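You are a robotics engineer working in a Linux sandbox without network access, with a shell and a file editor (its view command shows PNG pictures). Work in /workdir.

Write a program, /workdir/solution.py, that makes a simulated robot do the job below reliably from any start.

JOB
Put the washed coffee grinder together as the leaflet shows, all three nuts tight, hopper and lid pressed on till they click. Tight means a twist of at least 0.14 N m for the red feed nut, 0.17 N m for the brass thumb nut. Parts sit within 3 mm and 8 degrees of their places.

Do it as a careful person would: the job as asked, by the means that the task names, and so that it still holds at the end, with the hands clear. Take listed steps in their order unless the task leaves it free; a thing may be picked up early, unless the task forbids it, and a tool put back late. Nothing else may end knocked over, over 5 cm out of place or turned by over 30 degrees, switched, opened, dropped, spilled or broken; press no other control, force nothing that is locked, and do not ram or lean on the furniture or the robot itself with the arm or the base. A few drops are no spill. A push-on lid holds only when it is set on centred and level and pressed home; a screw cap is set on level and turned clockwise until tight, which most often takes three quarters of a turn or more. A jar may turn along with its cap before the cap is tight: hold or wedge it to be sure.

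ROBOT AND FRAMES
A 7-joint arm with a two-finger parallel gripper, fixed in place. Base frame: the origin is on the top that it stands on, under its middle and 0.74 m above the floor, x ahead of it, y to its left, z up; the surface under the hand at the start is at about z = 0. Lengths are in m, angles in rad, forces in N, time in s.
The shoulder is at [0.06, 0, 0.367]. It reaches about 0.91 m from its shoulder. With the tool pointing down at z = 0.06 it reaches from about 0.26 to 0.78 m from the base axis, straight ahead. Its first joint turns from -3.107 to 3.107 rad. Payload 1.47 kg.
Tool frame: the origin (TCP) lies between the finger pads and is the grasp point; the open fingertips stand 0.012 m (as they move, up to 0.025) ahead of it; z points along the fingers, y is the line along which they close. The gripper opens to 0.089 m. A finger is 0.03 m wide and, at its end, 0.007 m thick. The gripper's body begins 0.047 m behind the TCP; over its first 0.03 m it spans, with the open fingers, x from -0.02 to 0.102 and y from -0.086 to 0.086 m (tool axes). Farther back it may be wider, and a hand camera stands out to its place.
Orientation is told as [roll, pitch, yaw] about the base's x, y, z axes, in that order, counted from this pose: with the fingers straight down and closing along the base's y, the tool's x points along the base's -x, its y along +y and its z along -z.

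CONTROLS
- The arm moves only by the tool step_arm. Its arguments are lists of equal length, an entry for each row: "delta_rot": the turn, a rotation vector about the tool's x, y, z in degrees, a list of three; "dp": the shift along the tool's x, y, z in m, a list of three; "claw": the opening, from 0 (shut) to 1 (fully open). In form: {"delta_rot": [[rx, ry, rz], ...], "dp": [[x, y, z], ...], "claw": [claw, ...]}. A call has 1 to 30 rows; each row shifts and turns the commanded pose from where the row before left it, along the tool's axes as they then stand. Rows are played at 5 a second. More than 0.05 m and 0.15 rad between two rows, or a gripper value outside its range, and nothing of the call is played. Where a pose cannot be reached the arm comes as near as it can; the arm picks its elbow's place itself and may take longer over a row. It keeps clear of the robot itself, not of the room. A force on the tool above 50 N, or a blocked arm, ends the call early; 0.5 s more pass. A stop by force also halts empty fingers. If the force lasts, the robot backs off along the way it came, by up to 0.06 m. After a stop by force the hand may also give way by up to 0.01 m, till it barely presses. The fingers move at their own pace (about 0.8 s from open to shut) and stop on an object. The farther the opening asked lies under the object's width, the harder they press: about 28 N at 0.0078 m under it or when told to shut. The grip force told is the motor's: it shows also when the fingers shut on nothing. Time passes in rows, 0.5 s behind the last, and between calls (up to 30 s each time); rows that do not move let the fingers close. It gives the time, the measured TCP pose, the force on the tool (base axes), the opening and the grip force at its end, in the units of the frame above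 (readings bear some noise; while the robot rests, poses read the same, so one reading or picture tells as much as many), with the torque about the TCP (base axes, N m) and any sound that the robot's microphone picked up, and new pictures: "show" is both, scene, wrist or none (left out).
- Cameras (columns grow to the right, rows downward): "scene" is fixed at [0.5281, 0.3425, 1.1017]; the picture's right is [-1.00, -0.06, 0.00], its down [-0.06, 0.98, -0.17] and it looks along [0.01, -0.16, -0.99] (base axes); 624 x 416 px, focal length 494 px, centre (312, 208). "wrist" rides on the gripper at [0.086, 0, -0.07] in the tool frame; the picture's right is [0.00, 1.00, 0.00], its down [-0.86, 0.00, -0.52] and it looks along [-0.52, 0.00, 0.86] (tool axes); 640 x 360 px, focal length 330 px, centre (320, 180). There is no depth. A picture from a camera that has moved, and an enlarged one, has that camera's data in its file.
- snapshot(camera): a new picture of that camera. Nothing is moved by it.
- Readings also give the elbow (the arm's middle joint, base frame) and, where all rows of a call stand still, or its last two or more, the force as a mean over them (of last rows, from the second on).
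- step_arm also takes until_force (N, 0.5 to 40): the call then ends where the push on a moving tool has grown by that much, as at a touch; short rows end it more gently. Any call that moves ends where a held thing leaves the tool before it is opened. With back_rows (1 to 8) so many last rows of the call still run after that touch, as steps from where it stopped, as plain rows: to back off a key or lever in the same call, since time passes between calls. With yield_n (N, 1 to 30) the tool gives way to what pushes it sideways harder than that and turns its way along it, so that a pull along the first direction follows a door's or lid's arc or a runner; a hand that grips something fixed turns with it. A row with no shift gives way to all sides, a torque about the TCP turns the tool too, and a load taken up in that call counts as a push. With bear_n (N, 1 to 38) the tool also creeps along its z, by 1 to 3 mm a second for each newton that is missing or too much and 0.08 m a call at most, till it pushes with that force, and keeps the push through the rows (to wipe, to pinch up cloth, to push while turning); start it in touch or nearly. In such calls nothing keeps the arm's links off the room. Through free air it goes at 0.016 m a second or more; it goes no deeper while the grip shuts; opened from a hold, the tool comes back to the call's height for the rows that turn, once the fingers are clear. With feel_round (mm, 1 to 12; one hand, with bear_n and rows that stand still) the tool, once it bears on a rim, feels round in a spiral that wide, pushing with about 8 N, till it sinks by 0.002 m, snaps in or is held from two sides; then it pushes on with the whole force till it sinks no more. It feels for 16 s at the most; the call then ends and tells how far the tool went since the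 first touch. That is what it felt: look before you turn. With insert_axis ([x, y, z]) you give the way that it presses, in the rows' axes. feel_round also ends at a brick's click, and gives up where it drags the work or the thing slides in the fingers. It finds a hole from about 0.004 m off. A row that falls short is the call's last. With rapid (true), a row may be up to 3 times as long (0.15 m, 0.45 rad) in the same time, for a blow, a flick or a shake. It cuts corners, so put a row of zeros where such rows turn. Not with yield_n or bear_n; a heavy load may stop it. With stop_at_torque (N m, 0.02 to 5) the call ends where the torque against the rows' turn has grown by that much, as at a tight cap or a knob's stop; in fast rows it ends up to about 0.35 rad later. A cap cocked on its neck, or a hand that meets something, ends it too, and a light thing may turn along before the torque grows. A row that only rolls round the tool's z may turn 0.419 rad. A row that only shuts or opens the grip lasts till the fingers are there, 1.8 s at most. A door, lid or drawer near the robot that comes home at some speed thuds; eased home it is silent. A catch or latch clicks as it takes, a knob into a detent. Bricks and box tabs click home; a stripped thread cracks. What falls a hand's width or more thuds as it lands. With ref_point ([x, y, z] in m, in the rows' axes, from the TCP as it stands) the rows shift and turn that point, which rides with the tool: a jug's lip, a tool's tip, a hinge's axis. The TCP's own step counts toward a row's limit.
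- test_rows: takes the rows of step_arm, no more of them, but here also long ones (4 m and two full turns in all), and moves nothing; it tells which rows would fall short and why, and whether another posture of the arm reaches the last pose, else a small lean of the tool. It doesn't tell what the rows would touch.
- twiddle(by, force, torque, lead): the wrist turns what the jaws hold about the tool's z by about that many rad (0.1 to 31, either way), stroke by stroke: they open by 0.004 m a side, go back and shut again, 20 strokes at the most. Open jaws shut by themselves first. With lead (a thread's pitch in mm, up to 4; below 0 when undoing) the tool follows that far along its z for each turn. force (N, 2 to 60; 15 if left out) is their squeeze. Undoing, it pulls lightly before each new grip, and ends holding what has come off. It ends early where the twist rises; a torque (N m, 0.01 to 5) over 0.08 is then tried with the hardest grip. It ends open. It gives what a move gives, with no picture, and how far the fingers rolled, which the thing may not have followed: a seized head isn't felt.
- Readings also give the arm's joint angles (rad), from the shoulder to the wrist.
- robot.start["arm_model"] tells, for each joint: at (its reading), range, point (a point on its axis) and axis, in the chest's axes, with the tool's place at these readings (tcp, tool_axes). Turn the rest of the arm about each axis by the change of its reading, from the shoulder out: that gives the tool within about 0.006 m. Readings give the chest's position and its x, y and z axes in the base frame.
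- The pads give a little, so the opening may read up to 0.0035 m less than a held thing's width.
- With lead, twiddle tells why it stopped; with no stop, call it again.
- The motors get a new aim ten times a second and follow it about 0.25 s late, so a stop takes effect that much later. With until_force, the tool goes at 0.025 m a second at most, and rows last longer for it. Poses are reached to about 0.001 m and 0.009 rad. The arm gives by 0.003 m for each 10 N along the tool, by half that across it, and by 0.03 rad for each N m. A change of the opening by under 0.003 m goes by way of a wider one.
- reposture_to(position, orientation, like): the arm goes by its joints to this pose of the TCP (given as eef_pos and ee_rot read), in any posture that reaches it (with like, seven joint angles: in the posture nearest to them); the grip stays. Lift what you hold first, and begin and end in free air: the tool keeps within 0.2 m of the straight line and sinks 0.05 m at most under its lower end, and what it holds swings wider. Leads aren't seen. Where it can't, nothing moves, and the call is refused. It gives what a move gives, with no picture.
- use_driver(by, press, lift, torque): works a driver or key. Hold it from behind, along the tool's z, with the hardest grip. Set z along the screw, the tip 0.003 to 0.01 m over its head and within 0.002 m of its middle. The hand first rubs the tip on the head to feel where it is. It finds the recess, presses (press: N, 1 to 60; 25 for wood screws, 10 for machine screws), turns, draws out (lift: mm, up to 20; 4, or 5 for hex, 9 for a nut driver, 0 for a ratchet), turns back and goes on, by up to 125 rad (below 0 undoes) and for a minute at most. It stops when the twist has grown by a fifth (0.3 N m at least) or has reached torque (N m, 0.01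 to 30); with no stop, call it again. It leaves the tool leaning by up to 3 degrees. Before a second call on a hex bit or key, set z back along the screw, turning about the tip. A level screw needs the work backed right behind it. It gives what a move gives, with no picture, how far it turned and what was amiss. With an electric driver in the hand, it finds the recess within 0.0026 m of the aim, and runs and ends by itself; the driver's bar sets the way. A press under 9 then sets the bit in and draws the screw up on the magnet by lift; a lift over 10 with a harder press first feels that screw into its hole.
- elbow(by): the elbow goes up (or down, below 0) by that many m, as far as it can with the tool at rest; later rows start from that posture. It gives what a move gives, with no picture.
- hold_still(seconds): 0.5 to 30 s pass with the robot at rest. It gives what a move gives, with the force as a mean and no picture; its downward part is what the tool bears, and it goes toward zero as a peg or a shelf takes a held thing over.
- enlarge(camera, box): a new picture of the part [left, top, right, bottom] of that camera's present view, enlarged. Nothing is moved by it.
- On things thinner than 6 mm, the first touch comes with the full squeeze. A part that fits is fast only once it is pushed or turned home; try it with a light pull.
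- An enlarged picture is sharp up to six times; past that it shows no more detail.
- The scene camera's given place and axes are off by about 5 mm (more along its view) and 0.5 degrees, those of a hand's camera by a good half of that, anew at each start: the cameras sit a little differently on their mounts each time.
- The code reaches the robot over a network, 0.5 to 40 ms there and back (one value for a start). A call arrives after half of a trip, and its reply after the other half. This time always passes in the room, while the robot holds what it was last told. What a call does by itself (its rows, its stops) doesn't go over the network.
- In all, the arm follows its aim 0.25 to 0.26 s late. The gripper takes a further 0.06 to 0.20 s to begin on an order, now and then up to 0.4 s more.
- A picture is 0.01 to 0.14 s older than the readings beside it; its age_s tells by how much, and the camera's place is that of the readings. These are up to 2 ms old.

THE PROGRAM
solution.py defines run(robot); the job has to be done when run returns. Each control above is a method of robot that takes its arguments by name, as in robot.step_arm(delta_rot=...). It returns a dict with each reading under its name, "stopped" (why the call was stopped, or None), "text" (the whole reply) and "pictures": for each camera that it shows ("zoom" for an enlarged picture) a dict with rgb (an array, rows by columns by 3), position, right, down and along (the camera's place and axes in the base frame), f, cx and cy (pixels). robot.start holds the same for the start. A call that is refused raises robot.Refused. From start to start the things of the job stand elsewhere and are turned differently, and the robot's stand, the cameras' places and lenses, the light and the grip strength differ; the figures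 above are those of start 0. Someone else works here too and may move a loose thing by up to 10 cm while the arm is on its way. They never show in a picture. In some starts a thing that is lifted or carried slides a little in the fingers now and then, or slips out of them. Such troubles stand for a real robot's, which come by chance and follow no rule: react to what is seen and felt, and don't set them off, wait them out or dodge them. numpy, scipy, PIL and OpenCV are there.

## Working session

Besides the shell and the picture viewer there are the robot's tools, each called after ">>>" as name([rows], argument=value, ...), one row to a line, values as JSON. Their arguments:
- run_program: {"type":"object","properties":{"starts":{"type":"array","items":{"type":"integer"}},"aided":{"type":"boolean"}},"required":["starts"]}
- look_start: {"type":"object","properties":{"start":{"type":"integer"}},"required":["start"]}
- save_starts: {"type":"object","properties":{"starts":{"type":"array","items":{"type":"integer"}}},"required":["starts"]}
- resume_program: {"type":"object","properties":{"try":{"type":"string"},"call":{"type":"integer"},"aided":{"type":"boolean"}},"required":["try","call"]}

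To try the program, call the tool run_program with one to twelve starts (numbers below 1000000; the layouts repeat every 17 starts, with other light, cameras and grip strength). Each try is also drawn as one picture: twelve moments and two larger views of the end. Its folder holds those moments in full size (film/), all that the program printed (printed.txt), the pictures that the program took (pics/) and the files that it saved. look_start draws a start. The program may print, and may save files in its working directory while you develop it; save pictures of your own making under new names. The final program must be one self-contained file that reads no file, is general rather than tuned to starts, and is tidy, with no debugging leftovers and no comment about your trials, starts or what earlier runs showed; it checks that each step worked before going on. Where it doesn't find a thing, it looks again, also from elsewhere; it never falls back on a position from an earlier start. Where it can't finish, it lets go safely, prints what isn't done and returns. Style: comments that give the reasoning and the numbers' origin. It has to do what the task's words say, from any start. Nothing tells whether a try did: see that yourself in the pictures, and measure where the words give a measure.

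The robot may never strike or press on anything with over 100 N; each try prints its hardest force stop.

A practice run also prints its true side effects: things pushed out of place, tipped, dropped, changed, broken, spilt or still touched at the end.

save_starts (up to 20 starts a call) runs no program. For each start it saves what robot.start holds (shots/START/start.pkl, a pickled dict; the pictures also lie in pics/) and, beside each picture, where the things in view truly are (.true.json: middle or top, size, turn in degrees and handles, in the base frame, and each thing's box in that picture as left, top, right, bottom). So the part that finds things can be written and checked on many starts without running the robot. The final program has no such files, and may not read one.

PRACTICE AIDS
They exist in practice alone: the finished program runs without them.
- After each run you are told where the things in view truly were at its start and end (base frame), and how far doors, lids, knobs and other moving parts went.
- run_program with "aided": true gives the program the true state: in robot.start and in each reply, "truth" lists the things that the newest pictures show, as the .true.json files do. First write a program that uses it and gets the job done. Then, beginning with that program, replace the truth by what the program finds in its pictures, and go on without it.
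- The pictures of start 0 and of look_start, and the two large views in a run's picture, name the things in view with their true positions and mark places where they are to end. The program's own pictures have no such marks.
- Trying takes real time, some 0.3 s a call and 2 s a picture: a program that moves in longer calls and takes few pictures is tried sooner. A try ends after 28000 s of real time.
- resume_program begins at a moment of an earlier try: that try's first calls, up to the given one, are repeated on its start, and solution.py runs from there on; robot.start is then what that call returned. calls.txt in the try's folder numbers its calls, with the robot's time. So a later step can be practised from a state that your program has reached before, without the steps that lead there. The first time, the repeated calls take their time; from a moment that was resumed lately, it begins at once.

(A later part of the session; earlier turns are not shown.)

View /tmp/a.png

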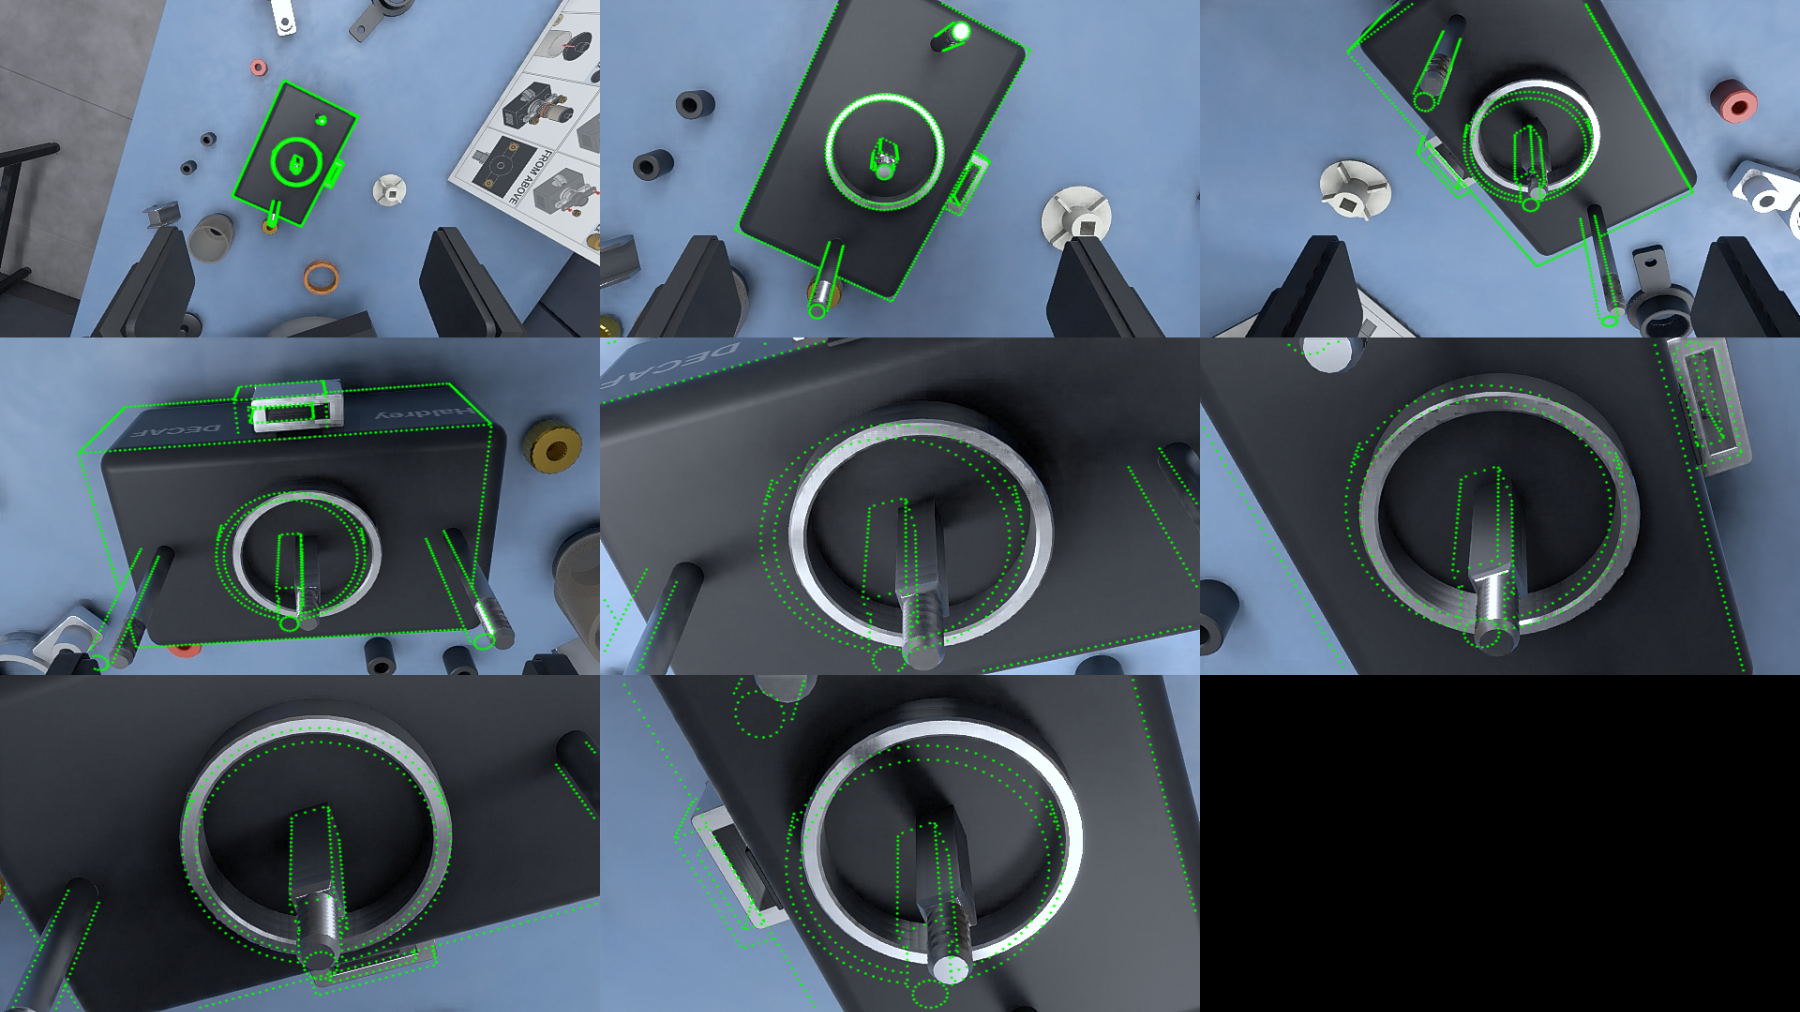

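```bash
cd /workdir; wc -l src/*.py dev/*.py; cat src/a_head.py src/b_shapes.py
```

```text
    89 src/a_head.py
   161 src/b_shapes.py
   142 src/c_parts.py
   232 src/d_arm.py
   141 src/e_sight.py
    92 src/f_room.py
   212 src/g_scan.py
    65 src/h_eyes.py
   396 src/i_job.py
   352 src/j_build.py
   250 src/k_fit.py
    77 dev/base0.py
    26 dev/cands.py
    33 dev/common.py
    96 dev/dbg.py
     4 dev/ed.py
    21 dev/fit_base.py
    17 dev/fit_base2.py
    22 dev/fit_base3.py
    20 dev/fit_base4.py
    23 dev/fit_base5.py
    59 dev/fit_parts.py
   111 dev/shapefit.py
    26 dev/t_cal.py
    12 dev/t_hand.py
    11 dev/t_leaf.py
    30 dev/t_links.py
    20 dev/t_links2.py
    16 dev/t_null.py
    31 dev/t_plan.py
    15 dev/t_rests.py
    21 dev/t_right.py
     8 dev/t_scan.py
    17 dev/t_seat.py
    23 dev/t_wall.py
    16 dev/x_feel.py
    45 dev/x_first.py
    13 dev/x_hand.py
    46 dev/x_motion.py
    16 dev/x_null.py
    10 dev/x_pull.py
    19 dev/x_survey.py
  3036 total
"""Assembles the coffee grinder in the order of its leaflet."""
import itertools

import cv2
import numpy as np
from scipy.spatial.transform import Rotation

MM = 1e-3
QUARTER, HALF, WHOLE = np.pi / 2, np.pi, 2 * np.pi
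UP = np.array([0.0, 0.0, 1.0])


class Trouble(Exception):
    """A step did not work; the message says what was seen or felt."""


class Slipped(Trouble):
    """The part has left the fingers."""


# ------------------------------------------------------------------ poses

def rot(vector):
    angle = norm(vector)
    x, y, z = np.asarray(vector) / max(angle, 1e-12)
    K = np.array([[0, -z, y], [z, 0, -x], [-y, x, 0]])
    return np.eye(3) + np.sin(angle) * K + (1 - np.cos(angle)) * K @ K


def rotvec(matrix):
    return Rotation.from_matrix(matrix[:3, :3]).as_rotvec()


def pose(place=(0, 0, 0), axes=np.eye(3)):
    T = np.eye(4)
    T[:3, :3], T[:3, 3] = axes, place
    return T


def flat(x, y, yaw=0.0, z=0.0):
    """The pose of something that stands upright."""
    return pose((x, y, z), rot(UP * yaw))


def inv(T):
    return pose(-T[:3, :3].T @ T[:3, 3], T[:3, :3].T)


def apply(T, points):
    return np.asarray(points) @ T[:3, :3].T + T[:3, 3]


def shifted(T, by):
    return pose(T[:3, 3] + by, T[:3, :3])


def at_height(T, z):
    return shifted(T, UP * (z - T[2, 3]))


def yaw_of(T):
    return np.arctan2(T[1, 0], T[0, 0])


def tilt_of(T):
    return np.arccos(np.clip(T[2, 2], -1, 1))


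def stands(T):
    return tilt_of(T) < 0.1


def apart(A, B):
    """The level distance between two poses."""
    return norm(A[:2, 3] - B[:2, 3])


def close(A, B, shift, turn):
    return norm((A - B)[:3, 3]) < shift and norm(rotvec(inv(A) @ B)) < turn


def wrap(angle, period=2 * np.pi):
    return (angle + period / 2) % period - period / 2


def norm(v):
    return float(np.linalg.norm(v))



# ----------------------------------------------------------------- shapes

class Outline:
    """A polygon (mm) with a fast test for points well inside it."""
    CELL = 0.1

    def __init__(self, corners):
        self.corners = np.array(corners, float)
        self.mask = None

    def contains(self, u, v, grow):
        if self.mask is None:
            self.origin = self.corners.min(0) - 1
            cells = (self.corners - self.origin) / self.CELL
            mask = np.zeros(cells.max(0).astype(int)[::-1] + 11, np.uint8)
            cv2.fillPoly(mask, [np.round(cells).astype(np.int32)], 1)
            change = cv2.dilate if grow else cv2.erode
            self.mask = change(mask, np.ones((5, 5), np.uint8)).astype(bool)
        h, w = self.mask.shape
        col = np.clip((u - self.origin[0]) / self.CELL + 0.5, 0, w - 1).astype(int)
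        row = np.clip((v - self.origin[1]) / self.CELL + 0.5, 0, h - 1).astype(int)
        return self.mask[row, col]


def line(a, b, step):
    """Points along a straight edge, each with the edge's direction."""
    a, b = np.asarray(a, float), np.asarray(b, float)
    length = norm(b - a)
    n = int(length / step + 0.37)
    along = (np.arange(n) + 0.5) / max(n, 1)
    return np.hstack([a + np.outer(along, b - a),
                      np.tile((b - a) / max(length, 1e-9), (n, 1))])


class Lathe:
    """A profile of (radius, height) points, turned about an upright axis.
    A point with a third entry is a corner too soft to show as an edge."""

    def __init__(self, profile, x=0.0, cut=False):
        self.sharp = [p for p in profile if len(p) == 2 and p[0] > 0]
        self.profile = np.array([p[:2] for p in profile], float)
        self.outline = Outline([(r if r > 0 else -1, z) for r, z in self.profile])
        self.x, self.cut = x, cut

    def contains(self, p):
        return self.outline.contains(np.hypot(p[..., 0] - self.x, p[..., 1]),
                                     p[..., 2], self.cut)

    def creases(self, step):
        found = []
        for r, z in self.sharp:
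            n = max(20, int(2 * np.pi * r / step + 0.37))
            a = np.arange(n) * 2 * np.pi / n
            c, s = np.cos(a), np.sin(a)
            found.append(np.c_[r * c + self.x, r * s, np.full(n, z), -s, c, np.zeros(n)])
        return found

    def contours(self, eye, step):
        """Where the line of sight grazes a wall, the wall shows an edge too."""
        found = []
        away = np.hypot(eye[0] - self.x, eye[1]) + 1e-9
        bearing = np.arctan2(eye[1], eye[0] - self.x)
        for (r0, z0), (r1, z1) in zip(self.profile, self.profile[1:]):
            if z1 - z0 > 1.5 and r0 > 0 and not self.cut:
                cosine = (r0 + (r1 - r0) / (z1 - z0) * (eye[2] - z0)) / away
                if abs(cosine) < 0.98:
                    for a in bearing + np.array([1, -1]) * np.arccos(cosine):
                        c, s = np.cos(a), np.sin(a)
                        found.append(line((r0 * c + self.x, r0 * s, z0),
                                          (r1 * c + self.x, r1 * s, z1), step))
        return found


class Prism:
    """An outline drawn out from lo to hi: upward, or along x for a (y, z) one."""

    def __init__(self, corners, lo, hi, along_x=False, cut=False):
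        self.outline, self.lo, self.hi, self.cut = Outline(corners), lo, hi, cut
        self.order = [1, 2, 0] if along_x else [0, 1, 2]

    def contains(self, p):
        u, v, w = (p[..., i] for i in self.order)
        slack = 0.2 if self.cut else -0.2
        return ((w > self.lo - slack) & (w < self.hi + slack)
                & self.outline.contains(u, v, self.cut))

    def contours(self, eye, step):
        return []

    def creases(self, step):
        back, found = np.argsort(self.order), []
        corners = self.outline.corners
        for a, b in zip(corners, np.roll(corners, 1, 0)):
            for p, q in ((np.r_[a, self.lo], np.r_[b, self.lo]),
                         (np.r_[a, self.hi], np.r_[b, self.hi]),
                         (np.r_[a, self.lo], np.r_[a, self.hi])):
                found.append(line(p[back], q[back], step))
        return found


def box(x0, x1, y0, y1, z0, z1, cut=False):
    return Prism([(x0, y0), (x1, y0), (x1, y1), (x0, y1)], z0, z1, cut=cut)


class Shape:
    """Solids and cuts, given in mm; the methods speak metres."""

    def __init__(self, *solids):
        self.solids = solids
        self.lumps = [np.vstack(s.creases(4.0) + s.contours(np.array([1e3, 0, 0]), 4.0))[:, :3] * MM
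                      for s in solids if not s.cut]
        self.points = np.vstack(self.lumps)
        self.lo, self.hi = self.points.min(0), self.points.max(0)
        self.height = self.hi[2]
        self.radius = np.hypot(*self.points[:, :2].T).max()
        self.step = max(0.8, self.radius / MM / 50)
        edges = np.vstack([e for s in solids for e in s.creases(self.step)])
        # A true edge has the solid right beside it, which a cut's need not.
        around = 0.7 * np.array(list(itertools.product((-1, 1), repeat=3)))
        self.creases = edges[self.contains(edges[:, None, :3] + around).any(1)]
        self.sketches = {}
        grid = np.stack(np.meshgrid(*np.linspace(self.lo, self.hi, 30).T), -1).reshape(-1, 3)
        self.weight = grid[self.contains(grid / MM)].mean(0)  # its centre of gravity

    def contains(self, p):
        inside = np.zeros(p.shape[:-1], bool)
        for s in self.solids:
            inside = inside & ~s.contains(p) if s.cut else inside | s.contains(p)
        return inside

    def hides(self, points, eye):
        """Which of the points have the shape between them and the eye."""
        p, ray = points / MM, eye / MM - points / MM
        ray /= np.linalg.norm(ray, axis=1, keepdims=True)
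        safe = np.where(np.abs(ray) < 1e-9, 1e-9, ray)
        t0, t1 = (self.lo / MM - 1 - p) / safe, (self.hi / MM + 1 - p) / safe
        near = np.maximum(np.minimum(t0, t1).max(1), 0.4)
        far = np.maximum(t0, t1).min(1)
        hidden, meets = np.zeros(len(p), bool), far > near
        if meets.any():
            t = near[meets, None] + (far - near)[meets, None] * np.linspace(0, 1, 36) ** 1.5
            hidden[meets] = self.contains(p[meets, None] + t[..., None] * ray[meets, None]).any(1)
        return hidden

    def edges(self, eye, most=2000):
        """Points and directions of the edges that show from the eye."""
        e = np.vstack([self.creases]
                      + [e for s in self.solids for e in s.contours(eye / MM, self.step)])
        e = e[::1 + len(e) // most]
        e = e[~self.hides(e[:, :3] * MM, eye)]
        return e[:, :3] * MM, e[:, 3:]

    def sketch(self, eye):
        """Fewer edges, as seen from about that way, kept for the next search."""
        way = tuple(np.round(5 * eye / norm(eye)))
        if way not in self.sketches:
            self.sketches[way] = self.edges(np.array(way) / 8, most=280)
        return self.sketches[way]
```

```bash
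cd /workdir; cat src/c_parts.py src/d_arm.py
```

```text
# ------------------------------------------------------------------ parts
# Sizes are in mm, measured in close pictures from the hand camera. Each part's
# origin is under its axis, at its foot. The base's x runs through its studs,
# and its pocket is on the -y side.

def stud(x, top):
    return Lathe([(0, 68, 0), (3.92, 68, 0), (3.92, top - 1.2, 0), (3.0, top), (0, top)], x)


def tube(radius, bore, height, outer_chamfer, inner_chamfer):
    return Lathe([(bore, 0), (radius, 0), (radius, height - outer_chamfer),
                  (radius - outer_chamfer, height), (bore + inner_chamfer, height),
                  (bore, height - inner_chamfer, 0)])


def square_hole(height):
    return box(-4.85, 4.85, -4.85, 4.85, -1, height, cut=True)


def stud_holes(radius, height):
    return [Lathe([(0, 0), (radius, 0, 0), (radius, height), (0, height)], x, cut=True)
            for x in (-60, 60)]


def vane(turn):
    corners = np.array([(-23.9, -1, 0), (23.9, -1, 0), (23.9, 1, 0), (-23.9, 1, 0)])
    return Prism((corners @ rot(UP * turn).T)[:, :2], 1, 8.6)


BASE = Shape(
    box(-79.2, 79.2, -44.35, 54.1, 0, 65.2),  # as its rounded edges appear
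    Lathe([(26.5, 68, 0), (29.9, 68, 0), (29.9, 81.4, 0), (29.5, 81.8), (26.5, 81.8)]),
    stud(-60, 136.2), stud(60, 136.2), stud(0, 122.1), box(-4.43, 4.43, -4.43, 4.43, 68, 107.3),
    box(-17.7, 17.7, -57.8, -44, 34, 55.7), box(-12.55, 12.55, -54.6, -48.5, 36, 55.7, cut=True))
CHUTE_SIDE = [(18.25, 18), (18.25, 32.2), (-1.6, 32.2), (-19.6, 14.1), (-19.6, 0), (-13.7, 0),
              (4.3, 18)]
CHUTE = Shape(
    Prism(CHUTE_SIDE, 11.1, 13.8, along_x=True), Prism(CHUTE_SIDE, -13.8, -11.1, along_x=True),
    Prism([(18.25, 18), (18.25, 20.9), (2.4, 20.9), (-19.6, 0.3), (-13.7, 0), (4.3, 18)],
          -11.1, 11.1, along_x=True),
    box(-11.9, 11.9, 11.85, 16.7, 0, 19))
SWEEPER = Shape(Lathe([(0, 0), (24.7, 0), (24.7, 2.9), (10.5, 2.9), (10.5, 20), (0, 20)]),
                vane(np.pi / 4), vane(-np.pi / 4), square_hole(20))
CONE = Shape(Lathe([(0, 0), (15.25, 0), (15.25, 7.6), (9.7, 18), (0, 18)]), square_hole(18))
RED_NUT = Shape(tube(10.76, 4.3, 19, 0.9, 0.7))
SLEEVE = Shape(tube(8.93, 4.62, 20, 0.5, 0.4))
CARRIER = Shape(
    Lathe([(19.1, 0), (29.05, 0), (29.05, 21.9), (24.36, 21.9), (24.36, 11.4), (19.1, 11.4)]),
    box(-5.2, 5.2, 23, 35, 11.4, 21.9, cut=True), box(-5.2, 5.2, -35, -23, 11.4, 21.9, cut=True),
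    box(27, 71.6, -11.8, 11.8, 7.9, 17.5), box(-71.6, -27, -11.8, 11.8, 7.9, 17.5),
    *[Lathe([(0, 17.5, 0), (8.7, 17.5, 0), (8.7, 34), (0, 34)], x) for x in (-60, 60)],
    *stud_holes(4.67, 34))
RING_BURR = Shape(Lathe([(16, 0, 0), (22.45, 0), (22.45, 21.8), (18.9, 21.8), (13.9, 6)]),
                  box(-3.5, 3.5, 21, 28.1, 2.5, 8.8), box(-3.5, 3.5, -28.1, -21, 2.5, 8.8))
PLATE = Shape(
    Lathe([(17.3, 0), (29, 0), (29, 5), (21.4, 5), (21.4, 21.8), (17.9, 21.8), (17.3, 20.8, 0)]),
    box(27, 71.9, -11.9, 11.9, 0, 5.2), box(-71.9, -27, -11.9, 11.9, 0, 5.2),
    *stud_holes(4.53, 5.2))
BRASS_NUT = Shape(Lathe([(4.17, 0, 0), (8.5, 0), (8.5, 4.9, 0), (12.4, 4.9), (12.4, 15),
                         (11.4, 16), (4.97, 16), (4.17, 15.2, 0)]))
SCALE_RING = Shape(tube(28, 22.33, 13, 0.7, 1.1))
HOPPER = Shape(Lathe([(13.6, 0), (17, 0), (17, 10, 0), (22, 10), (22, 14), (28.1, 30, 0),
                      (28.1, 68), (25.1, 68), (25.1, 30, 0), (13.6, 14)]))
LID = Shape(Lathe([(0, 0), (23, 0), (24.5, 7.2, 0), (28.96, 7.2), (28.96, 11), (7.95, 12, 0),
                   (9.3, 24.2), (7.54, 26), (0, 26)]))
# The leaflet is a board that leans back by 30 degrees over a flat foot, its
# lower edge at -y. Only its face's edges show well.
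LEAFLET = Shape(Prism([(-96.5, 1), (-94, 0), (56.5, 262), (54, 264)], -210, 210, along_x=True),
                box(-210, 210, -94, 96.5, 0, 1))
FACE = np.array([(-210, -96.5, 1), (210, -96.5, 1), (210, 54, 264), (-210, 54, 264)])
LEAFLET.creases = np.vstack([line(a, b, 5) for a, b in zip(FACE, np.roll(FACE, 1, 0))])


ANY_WAY = np.arange(24) * WHOLE / 24
ACROSS, ALONG = np.array([0, HALF]), np.array([QUARTER, -QUARTER])
ASKEW = np.add.outer(ACROSS, [-0.55, -0.3, 0, 0.3, 0.55]).ravel()  # as far as the arms allow


class Grip:
    """One way to hold a part, in mm: how wide it is there, and how high over
    its foot the fingertips end and the pads bear. ways are the hand's
    headings, from the part's x."""

    def __init__(self, width, tips, bears, ways=ANY_WAY):
        self.width, self.tips, self.bears, self.ways = width * MM, tips * MM, bears * MM, ways


class Kind:
    """What there is to know about one kind of part; lengths are given in mm.

    core: the radius of its widest round patch, seen from above
    period: the turn after which it looks the same; 0 if it is round
    hue: log(red / blue) and log(red / green), less those of the table
    grips: the first is for fitting it, any others for fetching it
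    seats: its places on the base, as (x, y, z of its foot)
    entry: how high over its seat it meets its stud, shaft or socket
    lies: the other ways in which it can come to rest (those in which its centre
        of gravity is lowest), in degrees about its x, or about its x and y"""

    def __init__(self, name, shape, core, period, hue, grips=(), seats=(), entry=0, lies=()):
        self.name, self.shape, self.period, self.grips = name, shape, period, grips
        self.hue, self.core, self.entry = np.array(hue), core * MM, entry * MM
        self.seats = [pose(np.array(seat) * MM) for seat in seats]
        self.rests = [set_on(shape, pose(axes=rot(np.radians(np.r_[turn, 0, 0][:3]))), 0)
                      for turn in (0,) + tuple(lies)]


def set_on(shape, T, level):
    """The pose, raised or lowered till the shape touches that level."""
    return shifted(T, UP * (level - apply(T, shape.points)[:, 2].min()))


REVERSIBLE = (RED_NUT, SLEEVE, SCALE_RING)  # alike at both ends
THREADED, CLICKING = (RED_NUT, BRASS_NUT), (HOPPER, LID)
GRINDER = Kind("grinder base", BASE, 62, WHOLE, (0.3, 0.16))
STEPS = [  # in the leaflet's order
    Kind("grounds chute", CHUTE, 17, WHOLE, (0.23, 0.12),
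         [Grip(27.6, 20, 27, ALONG), Grip(37, 2, 16, ACROSS)], [(0, -66, 38)], 18,
         [135, -85, 180, (0, 90), (0, -90)]),
    Kind("grounds sweeper", SWEEPER, 25, QUARTER, (0.45, 0.2),
         [Grip(21, 10, 18), Grip(49.4, 1.5, 2)], [(0, 0, 70)], 52, [130, 180]),
    Kind("cone burr", CONE, 15, QUARTER, (0.05, 0.03),
         [Grip(30.5, 1.5, 6.5)], [(0, 0, 90)], 32, [118, 180]),
    Kind("red feed nut", RED_NUT, 11, 0, (0.93, 0.7),
         [Grip(21.5, 4, 13)], [(0, 0, 108)], 14, [90]),
    Kind("spacer sleeve", SLEEVE, 9, 0, (0.21, 0.11),
         [Grip(17.9, 5, 14)], [(-60, 0, 70), (60, 0, 70)], 66, [90]),
    Kind("burr carrier", CARRIER, 29, HALF, (0.3, 0.13),
         [Grip(57.5, 6, 15, ASKEW)], [(0, 0, 82)], 46, [149, 180, 90]),
    Kind("ring burr", RING_BURR, 23, HALF, (0.1, 0.06),
         [Grip(45, 12, 19)], [(0, 0, 94)], 34, [180, (0, 90)]),
    Kind("throat plate", PLATE, 29, HALF, (0.3, 0.15),
         [Grip(42.8, 7, 16), Grip(58, 1.5, 3, ASKEW)], [(0, 0, 116)], 20, [180, 114]),
    Kind("brass thumb nut", BRASS_NUT, 12.4, 0, (1.2, 0.33),
         [Grip(24.8, 4, 12)], [(-60, 0, 121.5), (60, 0, 121.5)], 15, [180, 90, 51]),
    Kind("orange scale ring", SCALE_RING, 28, 0, (0.8, 0.38),
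         [Grip(56, 2, 9)], [(0, 0, 121.5)], 17, [90]),
    Kind("bean hopper", HOPPER, 28, 0, (0.45, 0.21),
         [Grip(56.2, 40, 54)], [(0, 0, 128.5)], 10, [84, 180]),
    Kind("grinder lid", LID, 29, 0, (0.32, 0.16),
         [Grip(18.6, 13.5, 23), Grip(57.9, 3, 9)], [(0, 0, 189.5)], 7, [145, 180])]

# -------------------------------------------------------------------- arm

SHOULDER = np.array([0.06, 0.0, 0.367])
HAND_DOWN = np.diag([1.0, -1.0, -1.0])  # fingers down, camera towards +x
ZERO_TURN = np.diag([-1.0, 1.0, -1.0])  # tool axes at roll = pitch = yaw = 0
FULL_WIDTH = 0.089
MAX_TWIST = 2.3  # the last joint ends at 3.1 rad, and the elbow's swing takes up to 0.7
ROW_SHIFT, ROW_TURN = 0.045, 0.14  # just under what a row allows


def hand(place, heading, lean=0.0):
    """A tool pose: the camera's side faces the heading, and with a lean
    above 0 the fingers point towards that side."""
    return pose(place, rot(UP * heading) @ HAND_DOWN @ rot([0, lean, 0]))


def stance(T):
    """A tool pose as the arm sees it: bearing, radius, height, the twist of
    the wrist, and the lean about the tool's x and y."""
    x, y, z = T[:3, 3]
    bearing = np.arctan2(y, x - SHOULDER[0])
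    down = T[:3, :3].T @ -UP
    axis = np.cross(down, UP)
    lean = axis * np.arctan2(norm(axis), down[2]) / max(norm(axis), 1e-12)
    heading = yaw_of(T[:3, :3] @ rot(lean).T)
    return np.array([bearing, np.hypot(x - SHOULDER[0], y), z,
                     wrap(heading - bearing), lean[0], lean[1]])


def from_stance(s):
    bearing, radius, z, twist = s[:4]
    place = (SHOULDER[0] + radius * np.cos(bearing), radius * np.sin(bearing), z)
    return hand(place, bearing + twist) @ pose(axes=rot([s[4], s[5], 0]))


def arc(A, B):
    """Rows from A to B round the shoulder, never winding the wrist past its stop."""
    a, b = stance(A), stance(B)
    d = b - a
    shift = norm([d[0] * max(a[1], b[1]), d[1], d[2]])
    turn = abs(d[0] + d[3]) + norm(d[4:])
    n = int(np.ceil(max(shift / ROW_SHIFT, turn / ROW_TURN, abs(d[3]) / 0.25, 1e-6)))
    return [from_stance(a + d * k / n) for k in range(1, n + 1)]


def straight(A, B, step=ROW_SHIFT):
    shift, turn = B[:3, 3] - A[:3, 3], rotvec(inv(A) @ B)
    n = int(np.ceil(max(norm(shift) / step, norm(turn) / ROW_TURN, 1e-6)))
    return [pose(A[:3, 3] + shift * k / n, A[:3, :3] @ rot(turn * k / n))
            for k in range(1, n + 1)]


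def tip_reach(width):
    """How far the fingertips stand ahead of the TCP. They swing on 55 mm
    links, from 12 mm when open to 25 mm when nearly shut."""
    out = 0.0355 - (FULL_WIDTH - width) / 2
    return np.sqrt(0.055 ** 2 - out ** 2) - 0.030


class Chain:
    """The arm's joints, and its links as balls."""
    # For the links after joints 2 to 6: x, y, z and radius in mm, in the base
    # frame with all joints at zero, from the arm's outline in scene pictures.
    LINKS = [[(60, 65, 470, 48), (60, 0, 550, 48)],
             [(112, 25, 660, 48), (60, 0, 600, 46)],
             [(112, -70, 660, 52), (50, -65, 690, 48), (40, -62, 735, 46), (35, 0, 810, 44)],
             [(35, 0, 850, 42), (35, -55, 910, 35), (35, -62, 1002, 36)],
             [(35, 15, 1002, 54), (-41, 0, 990, 45), (-41, 0, 1060, 42)]]

    def __init__(self, start):
        model = start["arm_model"]
        chest = pose(start["chest position"], np.array(start["chest axes"]).T)
        self.at, self.range = np.array(model["at"]), np.array(model["range"])
        self.points = apply(chest, model["point"])
        self.axes = np.array([chest[:3, :3] @ a / norm(a) for a in model["axis"]])
        self.tool = chest @ pose(model["tcp"], np.array(model["tool_axes"]).T)
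        self.links = [np.c_[apply(inv(T), link[:, :3]), link[:, 3]] for T, link in zip(
            self.frames(np.zeros(7))[1:], (np.array(link) * MM for link in self.LINKS))]

    def frames(self, q):
        """How each link has moved since the model was given."""
        frames = [np.eye(4)]
        for point, axis, angle in zip(self.points, self.axes, q - self.at):
            R = rot(axis * angle)
            frames.append(frames[-1] @ pose(point - R @ point, R))
        return np.array(frames[1:])

    def balls(self, q):
        return np.vstack([np.c_[apply(T, link[:, :3]), link[:, 3]]
                          for T, link in zip(self.frames(q)[1:], self.links)])

    def solve(self, goal, q, swings):
        """Joint angles for the pose, by the smallest steps from q, or None. The
        joints' ends are spared, and the elbow is never quite straight."""
        low, high = self.range[:, 0] + 0.05, self.range[:, 1] - 0.05
        low[3] = 0.55
        for _ in range(25):
            frames = self.frames(q)
            T, turns = frames[-1] @ self.tool, frames[:, :3, :3]
            # 0.3 m of lever weighs a turn against a shift.
            error = np.r_[goal[:3, 3] - T[:3, 3], 0.3 * rotvec(goal @ inv(T))]
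            if norm(error) < 0.5 * MM:
                return q
            axes = (turns @ self.axes[..., None])[..., 0]
            points = (turns @ self.points[..., None])[..., 0] + frames[:, :3, 3]
            J = np.vstack([np.cross(axes, T[:3, 3] - points).T, 0.3 * axes.T])
            J[:, 2] *= swings
            step = np.linalg.solve(J.T @ J + 1e-4 * np.eye(7), J.T @ error)
            q = np.clip(q + step * min(1, 0.4 / np.abs(step).max()), low, high)
        return None

    def posture(self, goal, swing=0.0):
        """Elbow-up joint angles for the pose, with the third joint at swing."""
        bearing, _, _, twist = stance(goal)[:4]
        return self.solve(goal, np.array([bearing - swing, 0.3, swing, 1.8, 0, 1, -twist]), False)

    def follow(self, path, q, swings):
        """The joint angles along the poses, or None. With the third joint free
        to swing, they are within 0.03 rad of those that the robot will take."""
        postures = []
        for T in path:
            if q is None or (q := self.solve(T, q, swings)) is None:
                return None
            postures.append(q)
        return postures


class Arm:
    """The robot's controls, in poses of the base frame."""

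    def __init__(self, robot):
        self.robot, self.chain, self.heard = robot, Chain(robot.start), ""
        self.note(robot.start)
        self.aim, self.opening = self.tool, FULL_WIDTH

    def note(self, reply):
        turn = Rotation.from_euler("xyz", reply["ee_rot"]).as_matrix()
        self.tool = pose(reply["eef_pos"], turn @ ZERO_TURN)
        self.width, self.joints = reply["width"], np.array(reply["joint angles"])
        self.force = np.array(reply.get("mean force", reply["force"]))
        self.torque = np.array(reply["wrist_torque"])
        self.stopped = reply.get("stopped") or ""
        self.heard += reply.get("heard", "")
        self.reply = reply

    def call(self, control, **arguments):
        try:
            self.note(getattr(self.robot, control)(**arguments))
        except self.robot.Refused as refusal:
            raise Trouble("the robot refused: %s" % refusal) from None
        if "left the tool" in self.stopped:
            self.aim = self.tool
            raise Slipped("it has slipped out of the fingers")

    def special(self, control, **arguments):
        """A control that moves the arm by itself, and leaves its aim where it ends."""
        self.call(control, **arguments)
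        self.aim = self.tool

    def rest(self):
        self.call("hold_still", seconds=0.5)

    def can_play(self, path):
        """Asks the robot, which alone knows where it would be in its own way."""
        every = 1 + len(path) // 30
        try:
            return "would fall short" not in self.robot.test_rows(
                **self.rows(path[::-every][::-1]))
        except self.robot.Refused:
            return False

    def rows(self, path):
        steps = [inv(A) @ B for A, B in zip([self.aim] + path, path)]
        return dict(delta_rot=[np.degrees(rotvec(S)).tolist() for S in steps],
                    dp=[S[:3, 3].tolist() for S in steps],
                    claw=[self.opening / FULL_WIDTH] * len(steps))

    def play(self, path, **options):
        """Plays the poses as rows. Tells whether the tool got to the last one."""
        for k in range(0, len(path), 30):
            part = path[k:k + 30]
            self.call("step_arm", **self.rows(part), show="none", **options)
            # The aim stays as commanded, unless the call was cut short.
            if self.stopped or not close(part[-1], self.tool, 6 * MM, 0.04):
                self.aim = self.tool
                return False
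            self.aim = part[-1]
        return True

    def move(self, goal, step=ROW_SHIFT, **options):
        return self.play(straight(self.aim, goal, step), **options)

    def lower(self, z, force=5.0, step=2 * MM):
        """Straight down to that height or to a touch; tells whether it touched."""
        goal = at_height(self.aim, z)
        touched = not self.move(goal, step, until_force=force)
        if touched and apart(goal, self.tool) < 3 * MM:
            self.aim = at_height(goal, self.tool[2, 3])  # a touch leaves the aim on its line
        return touched

    def settle(self, goal):
        """The joints stick by up to 1 mm, so aim past the goal by what is missing."""
        for _ in range(4):
            shift, turn = (goal - self.tool)[:3, 3], rotvec(goal @ inv(self.tool))
            if norm(shift[:2]) < 0.35 * MM and abs(shift[2]) < MM and norm(turn) < 0.006:
                break
            self.move(pose(self.aim[:3, 3] + 0.7 * shift, rot(0.7 * turn) @ self.aim[:3, :3]))

    def reposture(self, goal, joints):
        angles = Rotation.from_matrix(goal[:3, :3] @ ZERO_TURN).as_euler("xyz")
        self.special("reposture_to", position=goal[:3, 3].tolist(), orientation=angles.tolist(),
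                     like=joints.tolist())

    def swing_elbow(self, swing):
        """Turns the third joint to that angle with the hand in its place. The
        joints move straight there, so steps of 0.35 rad keep it within 6 mm."""
        here, now = self.aim, self.joints[2]
        for angle in np.linspace(now, swing, int(abs(swing - now) / 0.35) + 2)[1:]:
            joints = self.chain.solve(here, np.r_[self.joints[:2], angle, self.joints[3:]], False)
            if joints is not None:
                self.reposture(here, joints)

    def unwind(self, joint):
        """Rolls the hand till the last joint is back at that angle."""
        by = joint - self.joints[6]
        rows = int(abs(by) / 0.4) + 1
        self.play([self.aim @ flat(0, 0, by * k / rows) for k in range(1, rows + 1)])

    def grip(self, opening):
        self.opening = float(np.clip(opening, 0, FULL_WIDTH))
        self.play([self.aim] * 4)
```

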